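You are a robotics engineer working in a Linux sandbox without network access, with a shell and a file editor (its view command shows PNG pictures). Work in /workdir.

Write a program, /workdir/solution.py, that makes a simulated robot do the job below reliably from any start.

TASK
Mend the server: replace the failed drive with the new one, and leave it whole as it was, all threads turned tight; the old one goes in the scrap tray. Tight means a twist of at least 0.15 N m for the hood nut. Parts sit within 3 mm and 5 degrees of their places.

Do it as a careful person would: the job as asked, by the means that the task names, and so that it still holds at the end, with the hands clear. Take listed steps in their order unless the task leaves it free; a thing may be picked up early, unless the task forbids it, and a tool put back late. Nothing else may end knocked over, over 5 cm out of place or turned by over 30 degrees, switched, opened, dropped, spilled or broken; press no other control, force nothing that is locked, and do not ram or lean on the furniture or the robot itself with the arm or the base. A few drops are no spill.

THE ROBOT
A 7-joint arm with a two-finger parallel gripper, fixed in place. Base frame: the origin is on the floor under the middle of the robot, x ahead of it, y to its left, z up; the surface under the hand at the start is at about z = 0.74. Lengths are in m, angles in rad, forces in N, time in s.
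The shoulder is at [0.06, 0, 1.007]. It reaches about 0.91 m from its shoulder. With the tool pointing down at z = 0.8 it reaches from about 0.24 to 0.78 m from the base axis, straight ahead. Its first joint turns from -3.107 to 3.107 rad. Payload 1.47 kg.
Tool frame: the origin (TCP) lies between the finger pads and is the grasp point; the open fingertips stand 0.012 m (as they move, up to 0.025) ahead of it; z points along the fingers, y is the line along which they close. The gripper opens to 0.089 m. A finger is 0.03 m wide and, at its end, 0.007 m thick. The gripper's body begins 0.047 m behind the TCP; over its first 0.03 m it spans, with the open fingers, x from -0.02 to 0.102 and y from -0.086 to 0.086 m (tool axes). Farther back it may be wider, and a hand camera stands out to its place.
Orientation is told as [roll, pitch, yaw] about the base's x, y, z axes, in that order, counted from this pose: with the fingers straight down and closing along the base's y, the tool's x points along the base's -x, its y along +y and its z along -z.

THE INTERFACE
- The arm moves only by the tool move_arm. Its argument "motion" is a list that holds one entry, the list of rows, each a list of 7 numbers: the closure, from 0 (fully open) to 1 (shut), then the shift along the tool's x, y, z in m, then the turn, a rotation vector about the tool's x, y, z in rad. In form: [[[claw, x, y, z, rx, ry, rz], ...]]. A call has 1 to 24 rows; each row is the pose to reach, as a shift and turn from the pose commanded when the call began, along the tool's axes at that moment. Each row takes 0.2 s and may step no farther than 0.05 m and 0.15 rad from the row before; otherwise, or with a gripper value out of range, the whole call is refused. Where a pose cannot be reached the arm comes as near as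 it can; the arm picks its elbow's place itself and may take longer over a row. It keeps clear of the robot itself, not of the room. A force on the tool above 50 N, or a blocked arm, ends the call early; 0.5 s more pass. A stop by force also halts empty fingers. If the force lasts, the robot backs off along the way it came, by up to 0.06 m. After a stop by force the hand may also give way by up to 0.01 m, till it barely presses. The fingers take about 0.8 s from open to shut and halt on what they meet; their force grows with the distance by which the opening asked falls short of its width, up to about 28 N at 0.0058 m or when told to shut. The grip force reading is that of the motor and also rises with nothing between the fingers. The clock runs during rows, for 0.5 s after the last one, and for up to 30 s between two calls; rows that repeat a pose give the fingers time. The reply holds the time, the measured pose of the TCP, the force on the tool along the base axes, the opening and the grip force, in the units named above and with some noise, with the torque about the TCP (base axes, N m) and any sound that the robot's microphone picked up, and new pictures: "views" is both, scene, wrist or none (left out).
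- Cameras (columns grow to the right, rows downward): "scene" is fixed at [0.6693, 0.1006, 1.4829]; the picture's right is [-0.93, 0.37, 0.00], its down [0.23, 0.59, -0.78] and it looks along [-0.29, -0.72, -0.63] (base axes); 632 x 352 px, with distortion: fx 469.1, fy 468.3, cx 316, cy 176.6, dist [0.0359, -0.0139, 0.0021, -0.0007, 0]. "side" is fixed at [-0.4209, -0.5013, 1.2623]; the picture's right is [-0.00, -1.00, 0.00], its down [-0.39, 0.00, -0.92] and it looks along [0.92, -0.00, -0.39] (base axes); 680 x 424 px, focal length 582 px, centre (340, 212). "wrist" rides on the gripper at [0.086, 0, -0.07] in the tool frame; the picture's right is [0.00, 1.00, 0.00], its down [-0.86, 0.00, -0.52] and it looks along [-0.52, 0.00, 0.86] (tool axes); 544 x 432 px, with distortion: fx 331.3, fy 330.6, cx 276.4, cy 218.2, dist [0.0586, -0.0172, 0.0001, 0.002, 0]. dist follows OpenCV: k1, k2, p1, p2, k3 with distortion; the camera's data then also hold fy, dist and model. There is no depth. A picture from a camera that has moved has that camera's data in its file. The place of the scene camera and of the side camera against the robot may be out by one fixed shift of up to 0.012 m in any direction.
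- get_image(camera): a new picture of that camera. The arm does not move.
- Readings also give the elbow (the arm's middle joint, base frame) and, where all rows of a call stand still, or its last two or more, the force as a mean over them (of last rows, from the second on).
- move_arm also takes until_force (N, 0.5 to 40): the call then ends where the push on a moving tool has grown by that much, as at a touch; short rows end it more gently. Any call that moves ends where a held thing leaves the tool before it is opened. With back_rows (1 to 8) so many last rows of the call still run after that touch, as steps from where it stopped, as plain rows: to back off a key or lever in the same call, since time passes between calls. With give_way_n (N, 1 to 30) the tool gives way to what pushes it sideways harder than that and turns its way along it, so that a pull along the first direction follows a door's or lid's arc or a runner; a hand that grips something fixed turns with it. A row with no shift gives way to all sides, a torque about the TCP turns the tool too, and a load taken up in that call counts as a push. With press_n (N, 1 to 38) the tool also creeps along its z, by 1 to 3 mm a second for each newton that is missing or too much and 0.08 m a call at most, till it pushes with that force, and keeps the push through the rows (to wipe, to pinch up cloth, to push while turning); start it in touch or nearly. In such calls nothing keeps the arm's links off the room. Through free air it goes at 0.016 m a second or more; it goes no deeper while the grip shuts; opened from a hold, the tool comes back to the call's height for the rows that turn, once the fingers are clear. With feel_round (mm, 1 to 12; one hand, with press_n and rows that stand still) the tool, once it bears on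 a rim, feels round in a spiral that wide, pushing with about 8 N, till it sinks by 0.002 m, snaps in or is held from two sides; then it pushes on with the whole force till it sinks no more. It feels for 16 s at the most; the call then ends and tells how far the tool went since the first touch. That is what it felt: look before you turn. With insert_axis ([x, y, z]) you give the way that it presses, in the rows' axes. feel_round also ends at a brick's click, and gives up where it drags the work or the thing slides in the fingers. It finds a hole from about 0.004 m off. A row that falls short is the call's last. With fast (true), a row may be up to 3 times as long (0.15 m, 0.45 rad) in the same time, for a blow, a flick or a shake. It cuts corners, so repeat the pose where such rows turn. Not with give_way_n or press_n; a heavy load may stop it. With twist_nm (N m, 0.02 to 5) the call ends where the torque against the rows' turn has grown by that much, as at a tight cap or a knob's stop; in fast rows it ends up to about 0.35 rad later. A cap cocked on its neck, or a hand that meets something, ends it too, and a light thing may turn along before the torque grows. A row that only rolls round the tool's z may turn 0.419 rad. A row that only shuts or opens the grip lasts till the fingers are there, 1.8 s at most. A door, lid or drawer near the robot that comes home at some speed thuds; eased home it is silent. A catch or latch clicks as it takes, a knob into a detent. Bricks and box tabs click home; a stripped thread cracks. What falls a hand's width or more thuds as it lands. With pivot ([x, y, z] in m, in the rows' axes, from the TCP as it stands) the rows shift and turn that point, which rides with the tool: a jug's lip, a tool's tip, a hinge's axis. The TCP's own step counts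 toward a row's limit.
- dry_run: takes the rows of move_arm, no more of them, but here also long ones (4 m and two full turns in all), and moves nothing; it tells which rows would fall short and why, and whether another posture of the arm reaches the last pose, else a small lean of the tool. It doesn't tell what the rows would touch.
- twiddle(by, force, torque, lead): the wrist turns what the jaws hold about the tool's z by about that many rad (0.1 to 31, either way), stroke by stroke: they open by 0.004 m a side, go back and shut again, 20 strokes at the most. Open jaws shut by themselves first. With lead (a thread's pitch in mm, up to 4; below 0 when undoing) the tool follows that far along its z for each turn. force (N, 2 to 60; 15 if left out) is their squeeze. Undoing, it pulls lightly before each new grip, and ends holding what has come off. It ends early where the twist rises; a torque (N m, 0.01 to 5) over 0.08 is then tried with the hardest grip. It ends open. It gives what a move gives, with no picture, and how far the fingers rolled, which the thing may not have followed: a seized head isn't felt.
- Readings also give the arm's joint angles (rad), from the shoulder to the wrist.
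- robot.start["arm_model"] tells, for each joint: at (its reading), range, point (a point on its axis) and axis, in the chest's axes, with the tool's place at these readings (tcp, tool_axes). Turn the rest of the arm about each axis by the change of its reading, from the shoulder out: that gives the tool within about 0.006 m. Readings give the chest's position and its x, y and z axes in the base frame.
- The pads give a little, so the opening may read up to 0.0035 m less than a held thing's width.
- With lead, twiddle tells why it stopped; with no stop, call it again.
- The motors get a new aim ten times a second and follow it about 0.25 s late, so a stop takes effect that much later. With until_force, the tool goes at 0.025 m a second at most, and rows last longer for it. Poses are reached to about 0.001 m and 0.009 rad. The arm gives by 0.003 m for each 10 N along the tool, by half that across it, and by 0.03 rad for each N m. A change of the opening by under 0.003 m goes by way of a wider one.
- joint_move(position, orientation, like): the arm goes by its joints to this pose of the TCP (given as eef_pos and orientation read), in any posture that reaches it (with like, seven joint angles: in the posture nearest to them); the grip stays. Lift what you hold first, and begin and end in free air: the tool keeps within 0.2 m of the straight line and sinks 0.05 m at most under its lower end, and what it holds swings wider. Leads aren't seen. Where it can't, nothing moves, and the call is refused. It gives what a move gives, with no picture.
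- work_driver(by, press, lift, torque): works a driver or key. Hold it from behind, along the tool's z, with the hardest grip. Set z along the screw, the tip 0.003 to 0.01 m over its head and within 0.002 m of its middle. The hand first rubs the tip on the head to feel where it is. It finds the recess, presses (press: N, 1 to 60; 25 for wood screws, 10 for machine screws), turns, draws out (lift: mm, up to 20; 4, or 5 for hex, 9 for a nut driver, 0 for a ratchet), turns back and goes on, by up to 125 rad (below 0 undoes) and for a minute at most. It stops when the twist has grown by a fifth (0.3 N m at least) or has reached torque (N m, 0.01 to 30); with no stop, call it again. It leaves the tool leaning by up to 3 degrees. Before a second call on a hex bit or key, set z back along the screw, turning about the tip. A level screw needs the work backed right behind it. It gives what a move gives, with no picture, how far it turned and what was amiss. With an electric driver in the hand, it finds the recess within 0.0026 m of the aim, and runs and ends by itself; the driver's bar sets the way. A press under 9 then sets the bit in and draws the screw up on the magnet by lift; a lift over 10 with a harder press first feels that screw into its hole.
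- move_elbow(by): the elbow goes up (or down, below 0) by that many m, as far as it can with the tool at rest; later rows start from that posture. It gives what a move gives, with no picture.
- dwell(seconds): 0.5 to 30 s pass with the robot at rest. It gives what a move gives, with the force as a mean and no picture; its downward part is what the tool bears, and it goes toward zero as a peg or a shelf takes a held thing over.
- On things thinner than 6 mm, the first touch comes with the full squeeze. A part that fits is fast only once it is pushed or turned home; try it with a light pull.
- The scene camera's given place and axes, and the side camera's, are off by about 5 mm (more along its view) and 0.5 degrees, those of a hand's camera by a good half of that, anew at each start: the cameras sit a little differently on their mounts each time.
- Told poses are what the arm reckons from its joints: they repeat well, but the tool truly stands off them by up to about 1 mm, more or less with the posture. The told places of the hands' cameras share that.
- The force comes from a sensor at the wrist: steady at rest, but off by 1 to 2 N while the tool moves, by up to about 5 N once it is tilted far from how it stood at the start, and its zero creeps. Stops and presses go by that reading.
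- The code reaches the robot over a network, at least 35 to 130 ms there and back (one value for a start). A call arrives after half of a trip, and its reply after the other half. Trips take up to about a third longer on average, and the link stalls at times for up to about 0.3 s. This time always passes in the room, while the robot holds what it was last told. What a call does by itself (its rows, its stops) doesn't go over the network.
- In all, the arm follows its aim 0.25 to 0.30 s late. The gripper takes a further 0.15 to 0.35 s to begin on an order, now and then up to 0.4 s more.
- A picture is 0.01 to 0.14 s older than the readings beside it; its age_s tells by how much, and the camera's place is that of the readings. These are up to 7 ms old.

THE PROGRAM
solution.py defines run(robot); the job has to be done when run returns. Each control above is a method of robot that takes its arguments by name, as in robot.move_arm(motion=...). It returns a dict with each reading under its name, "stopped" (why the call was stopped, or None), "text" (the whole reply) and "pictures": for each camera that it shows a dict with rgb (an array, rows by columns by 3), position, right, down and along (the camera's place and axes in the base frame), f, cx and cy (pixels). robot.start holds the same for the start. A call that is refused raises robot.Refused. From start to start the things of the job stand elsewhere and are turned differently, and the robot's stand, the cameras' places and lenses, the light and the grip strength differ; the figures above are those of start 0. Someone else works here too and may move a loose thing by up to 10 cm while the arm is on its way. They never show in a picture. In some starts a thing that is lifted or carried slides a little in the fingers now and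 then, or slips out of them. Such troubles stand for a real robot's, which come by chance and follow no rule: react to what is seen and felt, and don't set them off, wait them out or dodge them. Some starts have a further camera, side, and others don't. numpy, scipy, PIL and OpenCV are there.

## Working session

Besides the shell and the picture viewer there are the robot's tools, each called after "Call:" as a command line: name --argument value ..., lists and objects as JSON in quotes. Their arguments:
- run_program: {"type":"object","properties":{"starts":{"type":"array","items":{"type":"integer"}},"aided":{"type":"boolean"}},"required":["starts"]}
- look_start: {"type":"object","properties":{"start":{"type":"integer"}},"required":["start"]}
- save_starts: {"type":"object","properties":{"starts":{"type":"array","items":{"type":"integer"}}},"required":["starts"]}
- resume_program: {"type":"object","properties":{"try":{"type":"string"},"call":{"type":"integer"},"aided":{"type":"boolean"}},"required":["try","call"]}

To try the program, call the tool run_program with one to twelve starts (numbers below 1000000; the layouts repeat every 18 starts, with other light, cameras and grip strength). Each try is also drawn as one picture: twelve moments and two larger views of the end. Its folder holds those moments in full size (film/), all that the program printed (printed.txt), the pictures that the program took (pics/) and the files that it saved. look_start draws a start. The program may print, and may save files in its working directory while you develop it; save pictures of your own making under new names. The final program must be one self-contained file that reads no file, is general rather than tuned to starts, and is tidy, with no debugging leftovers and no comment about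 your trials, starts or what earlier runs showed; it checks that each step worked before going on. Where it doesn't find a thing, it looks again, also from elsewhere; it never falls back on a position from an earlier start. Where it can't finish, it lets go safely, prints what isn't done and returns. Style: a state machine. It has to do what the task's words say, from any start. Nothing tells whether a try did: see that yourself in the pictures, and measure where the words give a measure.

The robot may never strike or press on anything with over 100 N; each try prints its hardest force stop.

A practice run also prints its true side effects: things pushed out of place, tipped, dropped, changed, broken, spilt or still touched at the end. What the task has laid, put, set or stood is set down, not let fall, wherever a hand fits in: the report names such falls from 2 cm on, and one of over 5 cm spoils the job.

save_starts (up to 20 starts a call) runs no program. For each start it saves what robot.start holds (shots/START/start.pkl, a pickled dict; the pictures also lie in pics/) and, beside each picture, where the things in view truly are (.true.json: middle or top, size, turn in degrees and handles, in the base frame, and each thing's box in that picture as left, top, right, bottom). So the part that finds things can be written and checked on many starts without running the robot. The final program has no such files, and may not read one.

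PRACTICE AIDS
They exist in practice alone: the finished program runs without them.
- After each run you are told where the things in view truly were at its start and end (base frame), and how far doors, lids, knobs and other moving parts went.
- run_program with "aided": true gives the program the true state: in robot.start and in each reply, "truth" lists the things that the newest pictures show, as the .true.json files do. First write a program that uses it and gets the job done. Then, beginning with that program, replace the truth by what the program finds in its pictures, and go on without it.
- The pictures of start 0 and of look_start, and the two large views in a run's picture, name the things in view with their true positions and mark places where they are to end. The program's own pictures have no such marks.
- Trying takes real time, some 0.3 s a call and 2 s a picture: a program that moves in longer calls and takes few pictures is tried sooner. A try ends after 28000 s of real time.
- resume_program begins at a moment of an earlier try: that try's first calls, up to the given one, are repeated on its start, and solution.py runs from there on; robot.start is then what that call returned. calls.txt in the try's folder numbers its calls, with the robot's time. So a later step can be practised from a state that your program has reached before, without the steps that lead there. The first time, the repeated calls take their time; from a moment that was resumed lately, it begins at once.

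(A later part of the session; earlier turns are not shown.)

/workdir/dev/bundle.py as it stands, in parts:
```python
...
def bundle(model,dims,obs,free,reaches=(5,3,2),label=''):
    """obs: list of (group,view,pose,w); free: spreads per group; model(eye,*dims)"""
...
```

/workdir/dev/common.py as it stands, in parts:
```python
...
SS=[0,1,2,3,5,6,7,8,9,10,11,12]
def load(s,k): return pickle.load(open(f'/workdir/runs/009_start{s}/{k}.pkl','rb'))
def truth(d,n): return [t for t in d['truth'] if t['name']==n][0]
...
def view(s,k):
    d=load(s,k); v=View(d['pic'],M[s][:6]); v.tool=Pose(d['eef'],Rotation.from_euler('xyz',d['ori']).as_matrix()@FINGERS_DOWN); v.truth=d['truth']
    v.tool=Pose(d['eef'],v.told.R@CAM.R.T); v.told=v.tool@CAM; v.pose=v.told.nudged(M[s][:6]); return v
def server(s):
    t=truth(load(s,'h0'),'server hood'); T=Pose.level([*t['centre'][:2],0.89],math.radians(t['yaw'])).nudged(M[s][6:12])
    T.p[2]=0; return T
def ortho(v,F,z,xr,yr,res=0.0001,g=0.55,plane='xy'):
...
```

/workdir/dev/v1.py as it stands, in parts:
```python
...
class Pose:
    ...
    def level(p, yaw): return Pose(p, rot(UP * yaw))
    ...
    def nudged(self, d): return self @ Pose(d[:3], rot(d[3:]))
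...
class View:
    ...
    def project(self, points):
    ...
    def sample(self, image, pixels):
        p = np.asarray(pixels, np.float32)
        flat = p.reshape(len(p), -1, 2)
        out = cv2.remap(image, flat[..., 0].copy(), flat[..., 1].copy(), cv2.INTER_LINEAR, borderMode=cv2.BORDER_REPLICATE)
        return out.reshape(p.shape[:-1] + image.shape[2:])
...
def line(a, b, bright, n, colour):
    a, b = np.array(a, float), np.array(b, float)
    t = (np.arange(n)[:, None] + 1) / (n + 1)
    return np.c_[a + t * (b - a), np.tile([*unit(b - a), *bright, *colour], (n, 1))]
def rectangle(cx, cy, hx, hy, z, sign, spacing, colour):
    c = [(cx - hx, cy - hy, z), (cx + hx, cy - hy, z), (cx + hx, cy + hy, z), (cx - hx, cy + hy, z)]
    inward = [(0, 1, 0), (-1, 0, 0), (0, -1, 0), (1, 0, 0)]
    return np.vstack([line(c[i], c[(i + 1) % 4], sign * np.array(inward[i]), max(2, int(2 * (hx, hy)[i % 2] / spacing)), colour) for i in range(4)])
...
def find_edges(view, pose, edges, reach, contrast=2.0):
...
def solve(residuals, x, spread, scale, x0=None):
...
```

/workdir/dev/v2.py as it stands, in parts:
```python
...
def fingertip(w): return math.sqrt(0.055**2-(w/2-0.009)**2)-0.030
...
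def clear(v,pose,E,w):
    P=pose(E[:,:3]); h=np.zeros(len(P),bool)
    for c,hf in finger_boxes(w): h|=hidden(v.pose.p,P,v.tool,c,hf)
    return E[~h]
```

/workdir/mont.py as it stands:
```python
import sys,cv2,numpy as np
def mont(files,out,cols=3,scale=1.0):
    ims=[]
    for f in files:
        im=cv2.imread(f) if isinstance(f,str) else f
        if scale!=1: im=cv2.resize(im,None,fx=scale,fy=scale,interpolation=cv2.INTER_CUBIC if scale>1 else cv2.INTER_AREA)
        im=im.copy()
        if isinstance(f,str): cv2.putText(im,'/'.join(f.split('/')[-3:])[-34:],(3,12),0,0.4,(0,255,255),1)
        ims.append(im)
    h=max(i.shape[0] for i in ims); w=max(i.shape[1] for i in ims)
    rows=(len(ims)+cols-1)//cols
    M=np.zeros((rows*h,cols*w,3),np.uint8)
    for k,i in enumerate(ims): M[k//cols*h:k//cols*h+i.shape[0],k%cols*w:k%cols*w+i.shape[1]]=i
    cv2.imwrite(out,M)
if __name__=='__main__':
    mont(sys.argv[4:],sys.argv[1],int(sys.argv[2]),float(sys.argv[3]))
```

View /workdir/tmp/m1.png

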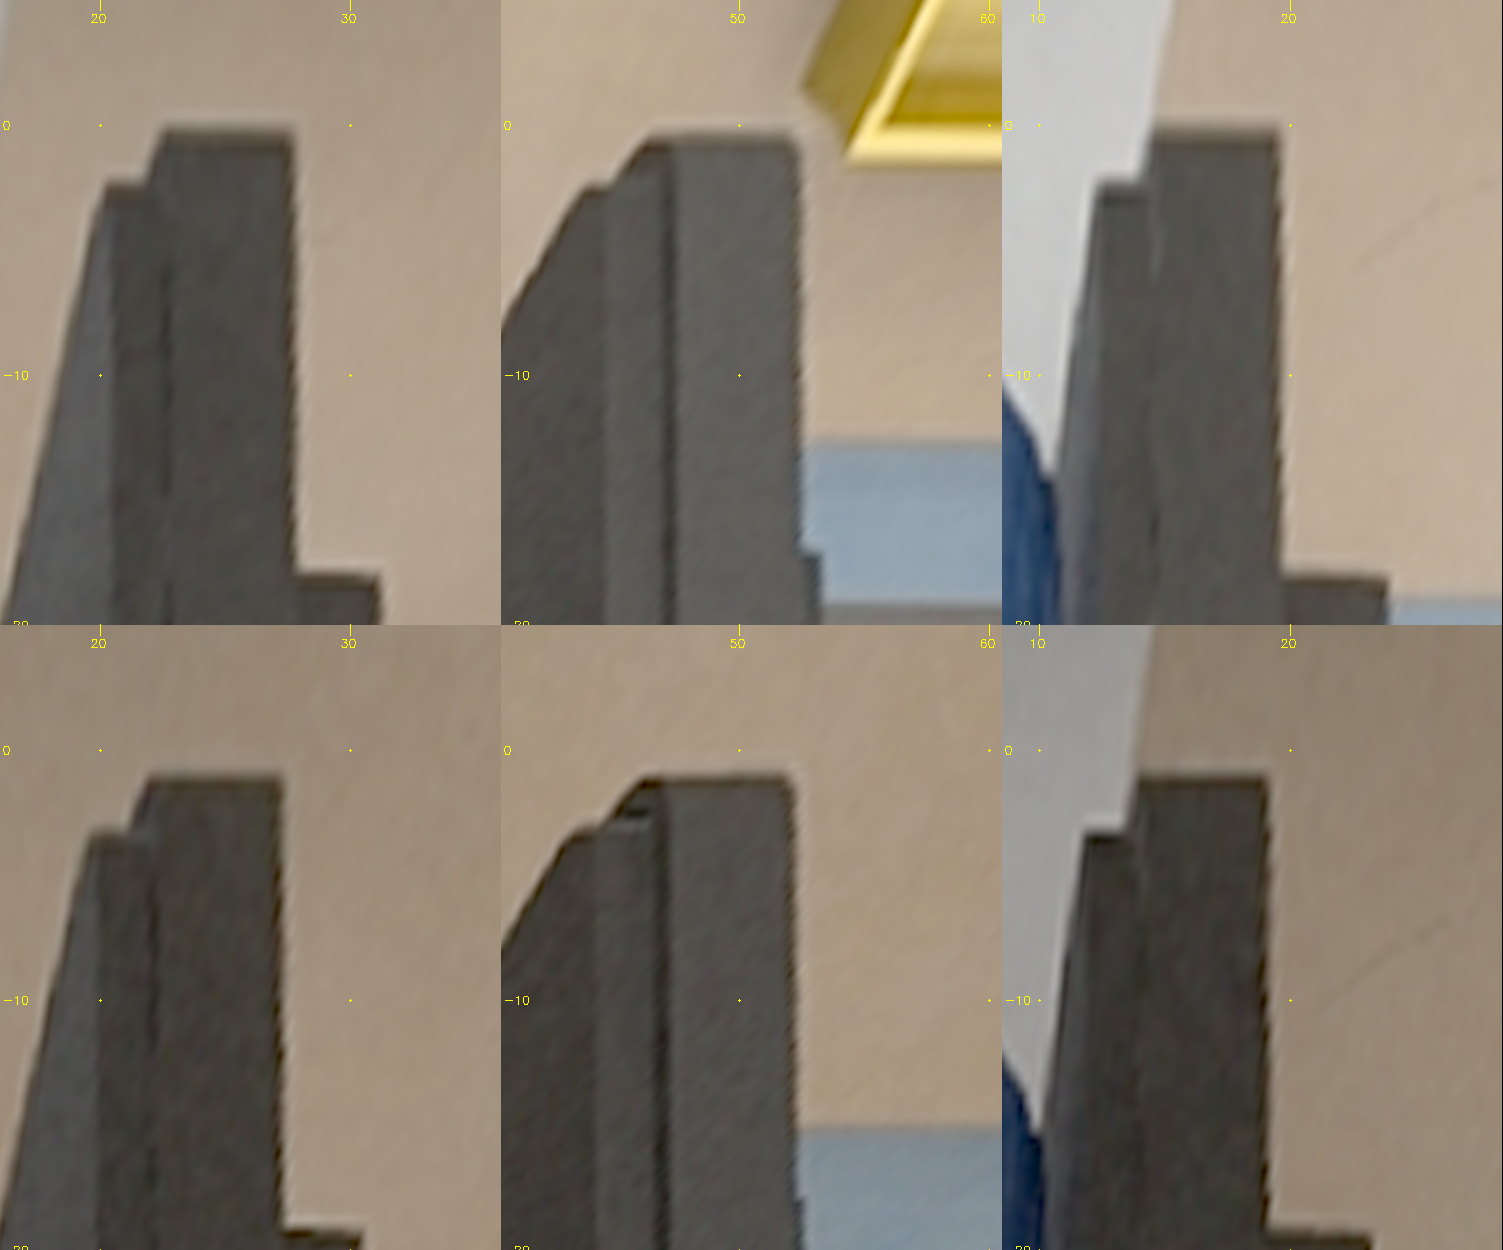

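```bash
cd /workdir && cat > dev/t12.py <<'E'
from bundle import *
HOOD=rectangle(0,0,0.082,0.052,0,1,0.004,BLUE)
def fing(w,dz=-.0006,dy=.0074,x=.015):
    t=fingertip(w)+dz
    return np.vstack([e for s in (-1,1) for e in (line((x,s*(w/2+.003),t),(x,s*(w/2+.0065),t),(0,0,1),6,GREY),line((x,s*(w/2+dy),t-.013),(x,s*(w/2+dy),t-.001),(0,s,0),6,GREY))])
import bundle as B
B.clear=lambda v,P,E,w:E
WW={'n0':.04,'n1':.04}
for k,w in [('n0',.04),('h0',.0889),('h2',.0889),('n2',.025)]:
    obs=[(s,view(s,k),view(s,k).tool,w) for s in SS]
    bundle(lambda e,dz,dy:fing(w,dz,dy),dict(dz=-.0006,dy=.0074),obs,[0,.0005,.0005,0,0,0],label=k)
def calib(s,keys,tilt,sz,fw):
    V=[view(s,k) for k in keys]; T=server(s)@Pose([0,0,.89])
    E=[];Fg=[]
    for k,v in zip(keys,V):
        H=clear(v,T,HOOD,WW.get(k,.089)); p=fit(v,T,H,[.003,.003,.003,.01,.01,.01],(6,3,2))[0]; E.append(find_edges(v,p,H,2))
        Fg.append(find_edges(v,v.tool,fing(WW.get(k,.0889)),4,5))
    def res(x):
        out=[]
        for v,(pts,f,n,_),(a,b,c,_) in zip(V,E,Fg):
            v.pose=v.told.nudged(x[:6])
            out.append(((v.project(T.nudged(x[6:12])(pts))-f)*n).sum(1)-x[12])
            out.append(fw*(((v.project(v.tool(a))-b)*c).sum(1)))
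        return np.concatenate(out)
    x=np.zeros(13)
    for sc in [20,5,1,0.6]: x=solve(res,x,[.005]*3+[.01]*3+[.02,.02,sz,tilt,tilt,.1,1],sc)
    return x,np.median(abs(res(x))),T.nudged(x[6:12])
for s in SS:
    o=[]
    for fw in (0,1):
        x,r,T=calib(s,['h0','h1','h2','h3','n0'],.002,.02,fw); o.append('%s z%.1f yaw%.2f r%.2f |'%((x[:3]*1e3).round(1),x[8]*1e3,math.degrees(T.yaw)+135,r))
    print(s,*o)
E
python dev/t12.py
```

```text
n0 {'dz': -1.08, 'dy': 7.32} med 0.182 314
   [[-0.1, 0.3], [0.2, 0.1], [0.1, 0.6], [-0.2, -0.5], [0.2, 0.4], [-0.1, 0.2], [0.4, -0.5], [-0.1, 0.0], [0.0, -0.3], [-0.1, -0.4], [0.1, 1.1], [-0.2, -0.7]]
h0 {'dz': -1.11, 'dy': 7.69} med 0.24 314
   [[0.0, 0.4], [0.3, -0.1], [0.2, 0.4], [-0.3, -0.4], [0.1, 0.3], [-0.1, 0.1], [0.6, -0.2], [0.1, 0.0], [0.1, -0.3], [0.2, -0.4], [-0.1, 0.9], [-0.3, -0.7]]
h2 {'dz': -1.14, 'dy': 7.69} med 0.252 313
   [[0.1, 0.5], [0.3, -0.1], [0.2, 0.3], [-0.3, -0.4], [0.2, 0.4], [-0.1, 0.1], [0.6, -0.1], [0.1, 0.1], [0.1, -0.3], [0.2, -0.3], [-0.1, 0.9], [-0.3, -0.7]]
n2 {'dz': -1.07, 'dy': 6.82} med 0.15 314
   [[-0.1, 0.5], [0.2, 0.0], [0.0, 0.6], [-0.2, -0.4], [0.2, 0.3], [-0.1, 0.1], [0.4, -0.4], [-0.2, 0.1], [0.0, -0.3], [0.1, -0.3], [0.3, 1.2], [-0.1, -0.7]]
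0 [ 1.4 -1.8  1.7] z-1.1 yaw0.22 r0.06 | [ 1.6 -1.6  1.9] z-1.0 yaw0.09 r0.12 |
1 [ 0.   1.3 -1.1] z0.2 yaw0.03 r0.10 | [-0.   0.5  0.5] z-1.0 yaw-0.13 r0.15 |
2 [-1.7 -2.2 -4.3] z0.7 yaw0.22 r0.07 | [-1.9 -2.8 -3.1] z-0.1 yaw0.11 r0.14 |
3 [-2.9  1.2 -3.5] z0.2 yaw-0.09 r0.07 | [-2.9  0.8 -2.9] z-0.1 yaw0.01 r0.12 |
5 [ 0.4 -1.2  1. ] z-0.7 yaw0.02 r0.08 | [ 0.2 -1.2  1.6] z-0.8 yaw-0.02 r0.15 |
6 [ 1.6 -1.   0.4] z-0.1 yaw-0.01 r0.07 | [ 1.5 -1.4  1.2] z-0.6 yaw0.03 r0.12 |
7 [1.4 0.8 3.9] z0.6 yaw0.16 r0.07 | [1.3 0.1 4.8] z-0.3 yaw-0.01 r0.15 |
8 [-0.1  3.5  8.4] z0.2 yaw0.09 r0.06 | [ 0.1  3.3 10. ] z-0.4 yaw-0.04 r0.11 |
9 [ 1.3 -2.7  3.2] z-0.4 yaw-0.10 r0.07 | [ 1.3 -2.5  3.5] z-0.3 yaw-0.12 r0.11 |
10 [ 3.2 -1.4  4. ] z0.0 yaw0.00 r0.07 | [ 3.  -1.9  5. ] z-0.6 yaw-0.02 r0.13 |
11 [-0.3 -0.1  1.2] z1.0 yaw-0.08 r0.09 | [-0.2 -1.   2. ] z0.3 yaw-0.02 r0.14 |
12 [-0.2  1.7 -4. ] z-0.6 yaw-0.08 r0.08 | [-0.2  1.1 -3. ] z-1.1 yaw0.01 r0.11 |
```

```bash
cd /workdir && cat > dev/t13.py <<'E'
from common import *; from v2 import *
def col(v,P): return np.median(v.sample(v.rgb,v.project(np.array(P))[None])[0],0)
for s in SS:
    F=server(s); v=view(s,'h0'); hood=col(v,F([(x,y,.89) for x in (-.06,-.03,0,.03) for y in (-.03,.03)])); g=hood.mean()/hood
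    def c(k,*P):
        x=col(view(s,k),F(list(P)))*g; return '%d:%+.2f%+.2f'%(x.mean(),(x[0]-x[1])/(x[0]+x[1]),(x[2]-x[1])/(x[2]+x[1]))
    print(s,hood.astype(int),'board',c('h0',(-.2,0,.748)),'table',c('h0',(-.2,.19,.74)),'nut',c('h0',(.052,0,.908)),c('m0' if s in(1,2,3,5,6,9,11,12) else 'n1',(-.15,-.138,.766) if s in(1,2,3,5,6,9,11,12) else (.06,-.008,.908)),'green',c('o0',(-.031,.018,.884)),'red',c('o0',(-.002,.018,.884)),'yel',c('t0',(.28,-.02 if s not in (0,8) else .1,.752)),'deck',c('o0',(.05,-.03,.852)),'parked hood',c('o0',(-.19,.01,.79)))
st=pickle.load(open('shots/0/start.pkl','rb')); print(st['arm_model'],st['chest position'])
ims=[]
for s in [11,2]:
    v=view(s,'o3'); F=server(s); D=F@Pose([-.002,0,.884+.125]); ims.append(ortho(v,D,-.0085,(-.05,.05),(-.135,.01),0.00015,plane='yz'))
    v=view(s,'t4'); t=truth(load(s,'t4'),'failed drive'); D=Pose.level(t['centre'],F.yaw); ims.append(ortho(v,D,.0085,(-.05,.05),(-.0725,.0725),0.00015))
mont(ims,'tmp/m1.png',4,0.7)
E
python dev/t13.py
```

```text
0 [165 175 177] board 100:+0.09-0.11 table 87:-0.11+0.08 nut 131:-0.15+0.22 47:-0.19+0.26 green 91:-0.26-0.18 red 114:+0.39-0.04 yel 133:+0.11-0.49 deck 59:+0.00-0.01 parked hood 133:-0.00+0.00
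1 [164 168 170] board 96:+0.09-0.11 table 83:-0.09+0.08 nut 124:-0.17+0.22 66:-0.16+0.26 green 91:-0.26-0.19 red 107:+0.42-0.04 yel 137:+0.10-0.34 deck 54:+0.02-0.01 parked hood 129:+0.00+0.00
2 [159 160 161] board 95:+0.09-0.12 table 159:+0.02-0.05 nut 120:-0.16+0.23 94:-0.16+0.25 green 87:-0.24-0.18 red 105:+0.40-0.04 yel 141:+0.10-0.35 deck 58:+0.00-0.01 parked hood 132:+0.00+0.00
3 [165 167 165] board 97:+0.09-0.11 table 88:-0.10+0.07 nut 125:-0.16+0.23 91:-0.16+0.26 green 92:-0.25-0.18 red 113:+0.41-0.04 yel 147:+0.10-0.37 deck 62:+0.02-0.02 parked hood 138:-0.00+0.00
5 [179 173 161] board 106:+0.09-0.12 table 65:-0.08+0.05 nut 127:-0.16+0.23 80:-0.18+0.26 green 86:-0.26-0.20 red 104:+0.42-0.04 yel 137:+0.10-0.37 deck 53:+0.02-0.02 parked hood 137:+0.00-0.00
6 [153 154 152] board 94:+0.08-0.14 table 83:-0.11+0.08 nut 115:-0.15+0.23 83:-0.21+0.27 green 82:-0.29-0.21 red 101:+0.43-0.03 yel 131:+0.09-0.39 deck 52:+0.02-0.02 parked hood 134:-0.00-0.00
7 [177 172 169] board 102:+0.09-0.11 table 88:-0.11+0.07 nut 129:-0.16+0.23 73:-0.10+0.18 green 108:-0.26-0.18 red 129:+0.39-0.05 yel 138:+0.09-0.36 deck 64:-0.00-0.01 parked hood 149:-0.01+0.00
8 [153 150 147] board 85:+0.09-0.12 table 70:-0.10+0.06 nut 113:-0.16+0.23 52:-0.18+0.26 green 77:-0.25-0.19 red 94:+0.42-0.04 yel 112:+0.10-0.57 deck 48:+0.00-0.03 parked hood 116:-0.00-0.00
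9 [180 179 185] board 104:+0.09-0.11 table 93:-0.10+0.07 nut 140:-0.15+0.22 78:-0.18+0.26 green 86:-0.25-0.18 red 108:+0.39-0.04 yel 148:+0.10-0.36 deck 57:+0.01-0.01 parked hood 119:-0.00-0.00
10 [163 161 151] board 96:+0.09-0.13 table 90:-0.10+0.06 nut 123:-0.16+0.23 68:-0.14+0.23 green 85:-0.26-0.20 red 106:+0.41-0.04 yel 138:+0.10-0.39 deck 58:+0.01-0.03 parked hood 138:-0.00-0.01
11 [200 199 198] board 122:+0.08-0.11 table 111:-0.10+0.07 nut 149:-0.17+0.23 109:-0.17+0.25 green 98:-0.25-0.18 red 115:+0.41-0.04 yel 158:+0.10-0.36 deck 58:+0.00-0.02 parked hood 149:-0.00-0.00
12 [177 182 179] board 107:+0.09-0.12 table 170:+0.03-0.03 nut 140:-0.15+0.22 87:-0.19+0.26 green 89:-0.25-0.20 red 110:+0.42-0.03 yel 153:+0.11-0.37 deck 59:+0.01-0.02 parked hood 133:-0.00+0.00
{'at': [-0.69028, -0.29636, 0.12723, 2.07764, 0.03805, 1.35856, 2.56476], 'range': [[-3.05433, 3.05433], [-2.02458, 2.05949], [-3.05433, 3.05433], [-0.05236, 3.15905], [-3.05433, 3.05433], [-1.65806, 3.10669], [-3.05433, 3.05433]], 'point': [[0.06, 0.0, 0.0], [0.06, 0.0, 0.0], [-0.006, 0.0545, 0.2802], [0.0367, 0.0279, 0.2954], [0.3327, -0.161, 0.2988], [0.3327, -0.161, 0.2988], [0.3963, -0.2024, 0.2018]], 'axis': [[0.0, 0.0, 1.0], [0.6368, 0.771, 0.0], [-0.2251, 0.1859, 0.9564], [0.538, 0.8421, -0.0371], [0.8195, -0.5329, -0.2111], [0.5452, 0.8383, 0.0001], [-0.0002, 0.0003, -1.0]], 'slides': [False, False, False, False, False, False, False], 'tcp': [0.3963, -0.2024, 0.052], 'tool_axes': [[-1.0, -0.0003, 0.0002], [-0.0003, 1.0, 0.0003], [-0.0002, 0.0003, -1.0]]} [-0.0001, 0.0, 1.0069]
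```

View /workdir/tmp/m1.png

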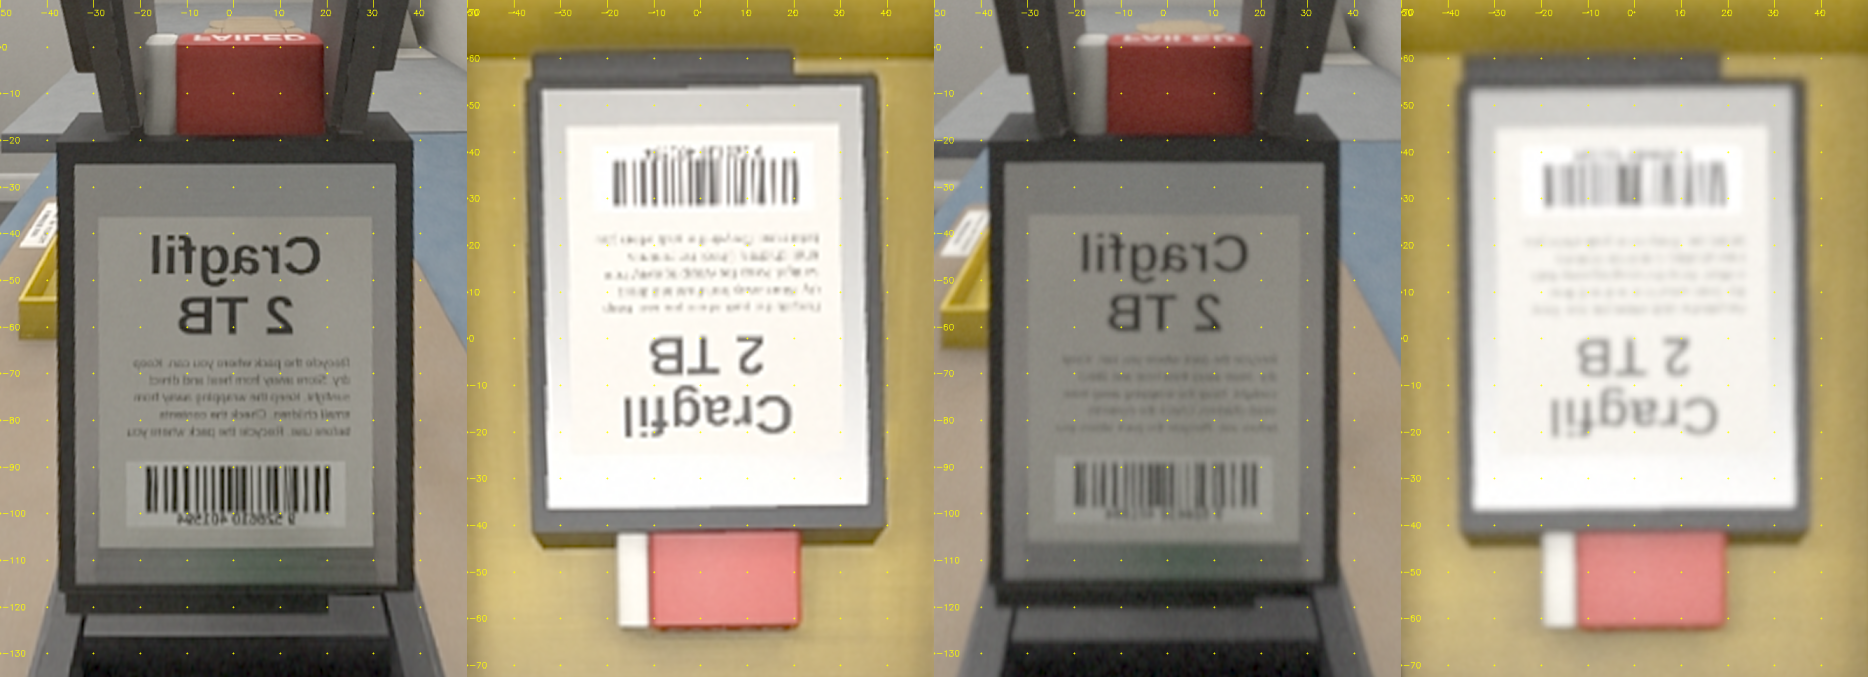

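```bash
cd /workdir && ls && ls dev runs && cat dev/v1.py
```

```text
an1.py
dev
lib0.py
mont.py
pics
runs
shots
solution.py
start0
tmp
vis0.py
dev:
aided009.py
bundle.py
common.py
t1.py
t10.py
t11.py
t12.py
t13.py
t2.py
t3.py
t4.py
t5.py
t6.py
t7.py
t8.py
t9.py
v1.py
v2.py

runs:
002_start4
003_start4
004_start4
005_start4
006_start4
007_start4
008_start4
009_start0
009_start1
009_start10
009_start11
009_start12
009_start2
009_start3
009_start5
009_start6
009_start7
009_start8
009_start9
010_start5
import math
import cv2
import numpy as np
from scipy.ndimage import gaussian_filter1d
from scipy.spatial.transform import Rotation

UP = np.array([0.0, 0.0, 1.0])
FINGERS_DOWN = np.diag([-1.0, 1.0, -1.0])
def rot(vector): return Rotation.from_rotvec(vector).as_matrix()
def unit(v): return v / np.maximum(np.linalg.norm(v, axis=-1, keepdims=True), 1e-12)

class Pose:
    def __init__(self, p, R=np.eye(3)):
        self.p, self.R = np.array(p, float), np.array(R, float)
    @staticmethod
    def level(p, yaw): return Pose(p, rot(UP * yaw))
    def __call__(self, points): return np.asarray(points, float) @ self.R.T + self.p
    def __matmul__(self, other): return Pose(self(other.p), self.R @ other.R)
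    def inverse(self): return Pose(-self.R.T @ self.p, self.R.T)
    def nudged(self, d): return self @ Pose(d[:3], rot(d[3:]))
    @property
    def yaw(self): return math.atan2(self.R[1, 0], self.R[0, 0])
    @property
    def vec(self): return np.r_[self.p*1000, np.degrees(Rotation.from_matrix(self.R).as_euler('xyz'))]

class View:
    def __init__(self, picture, mount=np.zeros(6)):
        self.rgb = picture['rgb'].astype(np.float32)
        axes = np.array([picture['right'], picture['down'], picture['along']]).T
        self.told = Pose(picture['position'], Rotation.from_matrix(axes).as_matrix())
        self.pose = self.told.nudged(mount)
        self.K = np.array([[picture['f'], 0, picture['cx']], [0, picture.get('fy', picture['f']), picture['cy']], [0, 0, 1.0]])
        self.dist = np.array(picture.get('dist', np.zeros(5)), float)
    def project(self, points):
        c = self.pose.inverse()(points)
        z = np.maximum(c[..., 2], 1e-3)
        x, y = np.clip(c[..., 0] / z, -1.5, 1.5), np.clip(c[..., 1] / z, -1.5, 1.5)
        k1, k2, p1, p2, k3 = self.dist
        r2 = x * x + y * y
        g = 1 + r2 * (k1 + r2 * (k2 + r2 * k3))
        u = x * g + 2 * p1 * x * y + p2 * (r2 + 2 * x * x)
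        v = y * g + 2 * p2 * x * y + p1 * (r2 + 2 * y * y)
        return np.stack([u * self.K[0, 0] + self.K[0, 2], v * self.K[1, 1] + self.K[1, 2]], -1)
    def on_level(self, pixels, z):
        n = cv2.undistortPoints(np.array(pixels, float).reshape(-1, 1, 2), self.K, self.dist).reshape(-1, 2)
        rays = np.c_[n, np.ones(len(n))] @ self.pose.R.T
        return self.pose.p + rays * (z - self.pose.p[2]) / rays[:, 2:]
    def sample(self, image, pixels):
        p = np.asarray(pixels, np.float32)
        flat = p.reshape(len(p), -1, 2)
        out = cv2.remap(image, flat[..., 0].copy(), flat[..., 1].copy(), cv2.INTER_LINEAR, borderMode=cv2.BORDER_REPLICATE)
        return out.reshape(p.shape[:-1] + image.shape[2:])
    def inside(self, pixels, margin=3):
        h, w = self.rgb.shape[:2]
        return (pixels[..., 0] > margin) & (pixels[..., 0] < w - 1 - margin) & (pixels[..., 1] > margin) & (pixels[..., 1] < h - 1 - margin)

def line(a, b, bright, n, colour):
    a, b = np.array(a, float), np.array(b, float)
    t = (np.arange(n)[:, None] + 1) / (n + 1)
    return np.c_[a + t * (b - a), np.tile([*unit(b - a), *bright, *colour], (n, 1))]
def rectangle(cx, cy, hx, hy, z, sign, spacing, colour):
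    c = [(cx - hx, cy - hy, z), (cx + hx, cy - hy, z), (cx + hx, cy + hy, z), (cx - hx, cy + hy, z)]
    inward = [(0, 1, 0), (-1, 0, 0), (0, -1, 0), (1, 0, 0)]
    return np.vstack([line(c[i], c[(i + 1) % 4], sign * np.array(inward[i]), max(2, int(2 * (hx, hy)[i % 2] / spacing)), colour) for i in range(4)])
def circle(cx, cy, r, z, sign, n, colour):
    a = np.arange(n) * 2 * math.pi / n
    out = np.c_[np.cos(a), np.sin(a), 0 * a]
    return np.c_[out * r + (cx, cy, z), np.cross(UP, out), -sign * out, np.tile(colour, (n, 1))]

def find_edges(view, pose, edges, reach, contrast=2.0):
    points = edges[:, :3]
    uv = view.project(pose(points))
    along = unit(view.project(pose(points + 1e-4 * edges[:, 3:6])) - uv)
    normal = along[:, ::-1] * (1, -1)
    bright = view.project(pose(points + 1e-4 * edges[:, 6:9])) - uv
    normal *= np.sign((normal * bright).sum(1))[:, None]
    steps = np.arange(-reach - 3, reach + 3.1, 0.5)
    grid = uv[:, None, None] + steps[:, None, None] * normal[:, None, None] + np.array([-1.5, -0.5, 0.5, 1.5])[:, None] * along[:, None, None]
    profile = (view.sample(view.rgb, grid).mean(2) * edges[:, None, 9:12]).sum(2)
    slope = 2 * gaussian_filter1d(profile, 1.6, axis=1, order=1)[:, 5:-5]
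    steps = steps[5:-5]
    peaks = (slope[:, 1:-1] >= slope[:, :-2]) & (slope[:, 1:-1] > slope[:, 2:])
    score = np.where(peaks, slope[:, 1:-1] * (1 - 0.5 * (steps[1:-1] / reach) ** 2), 0)
    k = score.argmax(1) + 1
    rows = np.arange(len(k))
    a, b, c = slope[rows, k - 1], slope[rows, k], slope[rows, k + 1]
    offset = steps[k] + 0.25 * (a - c) / np.minimum(a - 2 * b + c, -1e-6)
    found = uv + normal * offset[:, None]
    seen = view.inside(uv)
    good = seen & view.inside(found) & (score.max(1) > contrast)
    return points[good], found[good], normal[good], seen.sum()

def solve(residuals, x, spread, scale, x0=None):
    x0 = np.zeros(len(x)) if x0 is None else x0
    spread = np.array(spread, float)
    free = np.flatnonzero(spread)
    x = x.copy()
    for _ in range(4):
        r = residuals(x)
        J = np.stack([(residuals(x + 1e-6 * np.eye(len(x))[i]) - r) / 1e-6 for i in free], 1)
        w = 1 / (1 + (r / scale) ** 2) ** 2
        prior = 1 / spread[free] ** 2
        H = (J.T * w) @ J + np.diag(prior)
        x[free] -= np.linalg.solve(H, (J.T * w) @ r + prior * (x - x0)[free])
    solve.cov=np.linalg.inv(H)
    return x

def fit(view, guess, edges, spread, reaches=(10, 5, 3, 2)):
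    x = np.zeros(6)
    for reach in reaches:
        points, found, normal, seen = find_edges(view, guess.nudged(x), edges, reach)
        if len(points) < 6: return guess, 0.0
        res = lambda d: ((view.project(guess.nudged(d)(points)) - found) * normal).sum(1)
        x = solve(res, x, spread, reach / 2)
    fit.last=(points,found,normal,res(x))
    return guess.nudged(x), (np.abs(res(x)) < 1).sum() / seen

def draw(view, pose, edges, z=2, img=None, found=None):
    im = cv2.resize((255*(view.rgb/255)**0.7).astype(np.uint8)[:, :, ::-1], None, fx=z, fy=z, interpolation=cv2.INTER_CUBIC) if img is None else img
    for u in view.project(pose(edges[:, :3])): cv2.circle(im, tuple(np.round(((u + .5) * z - .5)*16).astype(int)), 16, (0, 0, 255), -1, cv2.LINE_AA, 4)
    if found is not None:
        for u in found: cv2.circle(im, tuple(np.round(((u + .5) * z - .5)*16).astype(int)), 12, (0, 255, 0), -1, cv2.LINE_AA, 4)
    return im
```

```bash
cd /workdir && cat dev/v2.py && cat dev/common.py && cat dev/t12.py
```

```text
from v1 import *
RED,GREEN,BLUE=np.eye(3)
GREY=np.ones(3)/3
def box_edges(eye, centre, half, outline, crease, spacing):
    """Visible edges of a box seen from eye: its outline, and the creases round its top."""
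    centre, half, axes = np.array(centre, float), np.array(half, float), np.eye(3)
    out = []
    for k in range(3):
        i, j = [n for n in range(3) if n != k]
        for si in (-1, 1):
            for sj in (-1, 1):
                mid = centre + si * half[i] * axes[i] + sj * half[j] * axes[j]
                see_i, see_j = si * (eye - mid)[i] > 0, sj * (eye - mid)[j] > 0
                ends = mid - half[k] * axes[k], mid + half[k] * axes[k]
                n = max(3, int(2 * half[k] / spacing))
                if see_i != see_j and outline is not None:
                    out.append(line(*ends, -si * axes[i] - sj * axes[j], n, outline))
                elif see_i and see_j and j == 2 and sj == 1 and crease is not None:
                    out.append(line(*ends, -si * axes[i], n, crease))
    return np.vstack(out)
def hidden(eye, points, pose, centre, half):
    back = pose.inverse()
    a, d = back(eye) - centre, (points - eye) @ pose.R
    d = np.where(np.abs(d) < 1e-9, 1e-9, d)
    t0, t1 = (-np.array(half) - a) / d, (np.array(half) - a) / d
    near, far = np.minimum(t0, t1).max(1), np.maximum(t0, t1).min(1)
    return (near < far) & (near < 0.99) & (far > 0)
def fingertip(w): return math.sqrt(0.055**2-(w/2-0.009)**2)-0.030
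def finger_boxes(w):
    tip=fingertip(w)
    return [b for s in (-1,1) for b in (((0,s*(w/2+0.0045),tip-0.03),(0.0155,0.005,0.031)),((0,s*(w/2+0.02),tip-0.05),(0.017,0.014,0.03)),((0,s*(w/2+0.035),tip-0.075),(0.022,0.032,0.03)))]
def nut_edges(eye,R=0.0125,H=0.018,r=0.0032):
    top=circle(0,0,R,H,1,48,BLUE-RED); foot=circle(0,0,R,0,1,48,BLUE-RED)
    facing=-(top[:,6:9]*(eye-top[:,:3])).sum(1)>0
    top[facing,9:]=RED
    return np.vstack([top,foot[facing],circle(0,0,r,H,-1,16,BLUE)])
def clear(v,pose,E,w):
    P=pose(E[:,:3]); h=np.zeros(len(P),bool)
    for c,hf in finger_boxes(w): h|=hidden(v.pose.p,P,v.tool,c,hf)
    return E[~h]
import sys; sys.path[:0]=['/workdir','/workdir/dev']
from v1 import *; import pickle
from mont import mont
np.set_printoptions(precision=2,suppress=True,linewidth=200)
SS=[0,1,2,3,5,6,7,8,9,10,11,12]
def load(s,k): return pickle.load(open(f'/workdir/runs/009_start{s}/{k}.pkl','rb'))
def truth(d,n): return [t for t in d['truth'] if t['name']==n][0]
M=pickle.load(open('/workdir/tmp/mounts.pkl','rb'))
CAM=Pose([0.0863,0,-0.07],Rotation.from_euler('xyz',[-31.14,0,90],degrees=True).as_matrix())
def view(s,k):
    d=load(s,k); v=View(d['pic'],M[s][:6]); v.tool=Pose(d['eef'],Rotation.from_euler('xyz',d['ori']).as_matrix()@FINGERS_DOWN); v.truth=d['truth']
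    v.tool=Pose(d['eef'],v.told.R@CAM.R.T); v.told=v.tool@CAM; v.pose=v.told.nudged(M[s][:6]); return v
def server(s):
    t=truth(load(s,'h0'),'server hood'); T=Pose.level([*t['centre'][:2],0.89],math.radians(t['yaw'])).nudged(M[s][6:12])
    T.p[2]=0; return T
def ortho(v,F,z,xr,yr,res=0.0001,g=0.55,plane='xy'):
    xs=np.arange(xr[0],xr[1],res); ys=np.arange(yr[1],yr[0],-res)
    X,Y=np.meshgrid(xs,ys); Zz=np.full_like(X,z)
    P=np.stack({'xy':[X,Y,Zz],'yz':[Zz,X,Y],'xz':[X,Zz,Y]}[plane],-1)
    uv=v.project(F(P)).astype(np.float32)
    im=cv2.remap(v.rgb,uv[...,0],uv[...,1],cv2.INTER_CUBIC)[:,:,::-1].clip(0,255)
    im=np.ascontiguousarray((255*(im/255.)**g).astype(np.uint8))
    for x in np.arange(np.ceil(xr[0]*100),xr[1]*100):
        u=int(round((x/100-xr[0])/res)); cv2.line(im,(u,0),(u,10),(0,255,255),1); cv2.putText(im,str(int(x*10)),(u-10,22),0,0.4,(0,255,255),1)
        for y in np.arange(np.ceil(yr[0]*100),yr[1]*100):
            w=int(round((yr[1]-y/100)/res)); cv2.circle(im,(u,w),1,(0,255,255),-1)
    for y in np.arange(np.ceil(yr[0]*100),yr[1]*100):
        w=int(round((yr[1]-y/100)/res)); cv2.putText(im,str(int(y*10)),(2,w+4),0,0.4,(0,255,255),1)
    return im
from bundle import *
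HOOD=rectangle(0,0,0.082,0.052,0,1,0.004,BLUE)
def fing(w,dz=-.0006,dy=.0074,x=.015):
    t=fingertip(w)+dz
    return np.vstack([e for s in (-1,1) for e in (line((x,s*(w/2+.003),t),(x,s*(w/2+.0065),t),(0,0,1),6,GREY),line((x,s*(w/2+dy),t-.013),(x,s*(w/2+dy),t-.001),(0,s,0),6,GREY))])
import bundle as B
B.clear=lambda v,P,E,w:E
WW={'n0':.04,'n1':.04}
for k,w in [('n0',.04),('h0',.0889),('h2',.0889),('n2',.025)]:
    obs=[(s,view(s,k),view(s,k).tool,w) for s in SS]
    bundle(lambda e,dz,dy:fing(w,dz,dy),dict(dz=-.0006,dy=.0074),obs,[0,.0005,.0005,0,0,0],label=k)
def calib(s,keys,tilt,sz,fw):
    V=[view(s,k) for k in keys]; T=server(s)@Pose([0,0,.89])
    E=[];Fg=[]
    for k,v in zip(keys,V):
        H=clear(v,T,HOOD,WW.get(k,.089)); p=fit(v,T,H,[.003,.003,.003,.01,.01,.01],(6,3,2))[0]; E.append(find_edges(v,p,H,2))
        Fg.append(find_edges(v,v.tool,fing(WW.get(k,.0889)),4,5))
    def res(x):
        out=[]
        for v,(pts,f,n,_),(a,b,c,_) in zip(V,E,Fg):
            v.pose=v.told.nudged(x[:6])
            out.append(((v.project(T.nudged(x[6:12])(pts))-f)*n).sum(1)-x[12])
            out.append(fw*(((v.project(v.tool(a))-b)*c).sum(1)))
        return np.concatenate(out)
    x=np.zeros(13)
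    for sc in [20,5,1,0.6]: x=solve(res,x,[.005]*3+[.01]*3+[.02,.02,sz,tilt,tilt,.1,1],sc)
    return x,np.median(abs(res(x))),T.nudged(x[6:12])
for s in SS:
    o=[]
    for fw in (0,1):
        x,r,T=calib(s,['h0','h1','h2','h3','n0'],.002,.02,fw); o.append('%s z%.1f yaw%.2f r%.2f |'%((x[:3]*1e3).round(1),x[8]*1e3,math.degrees(T.yaw)+135,r))
    print(s,*o)
```

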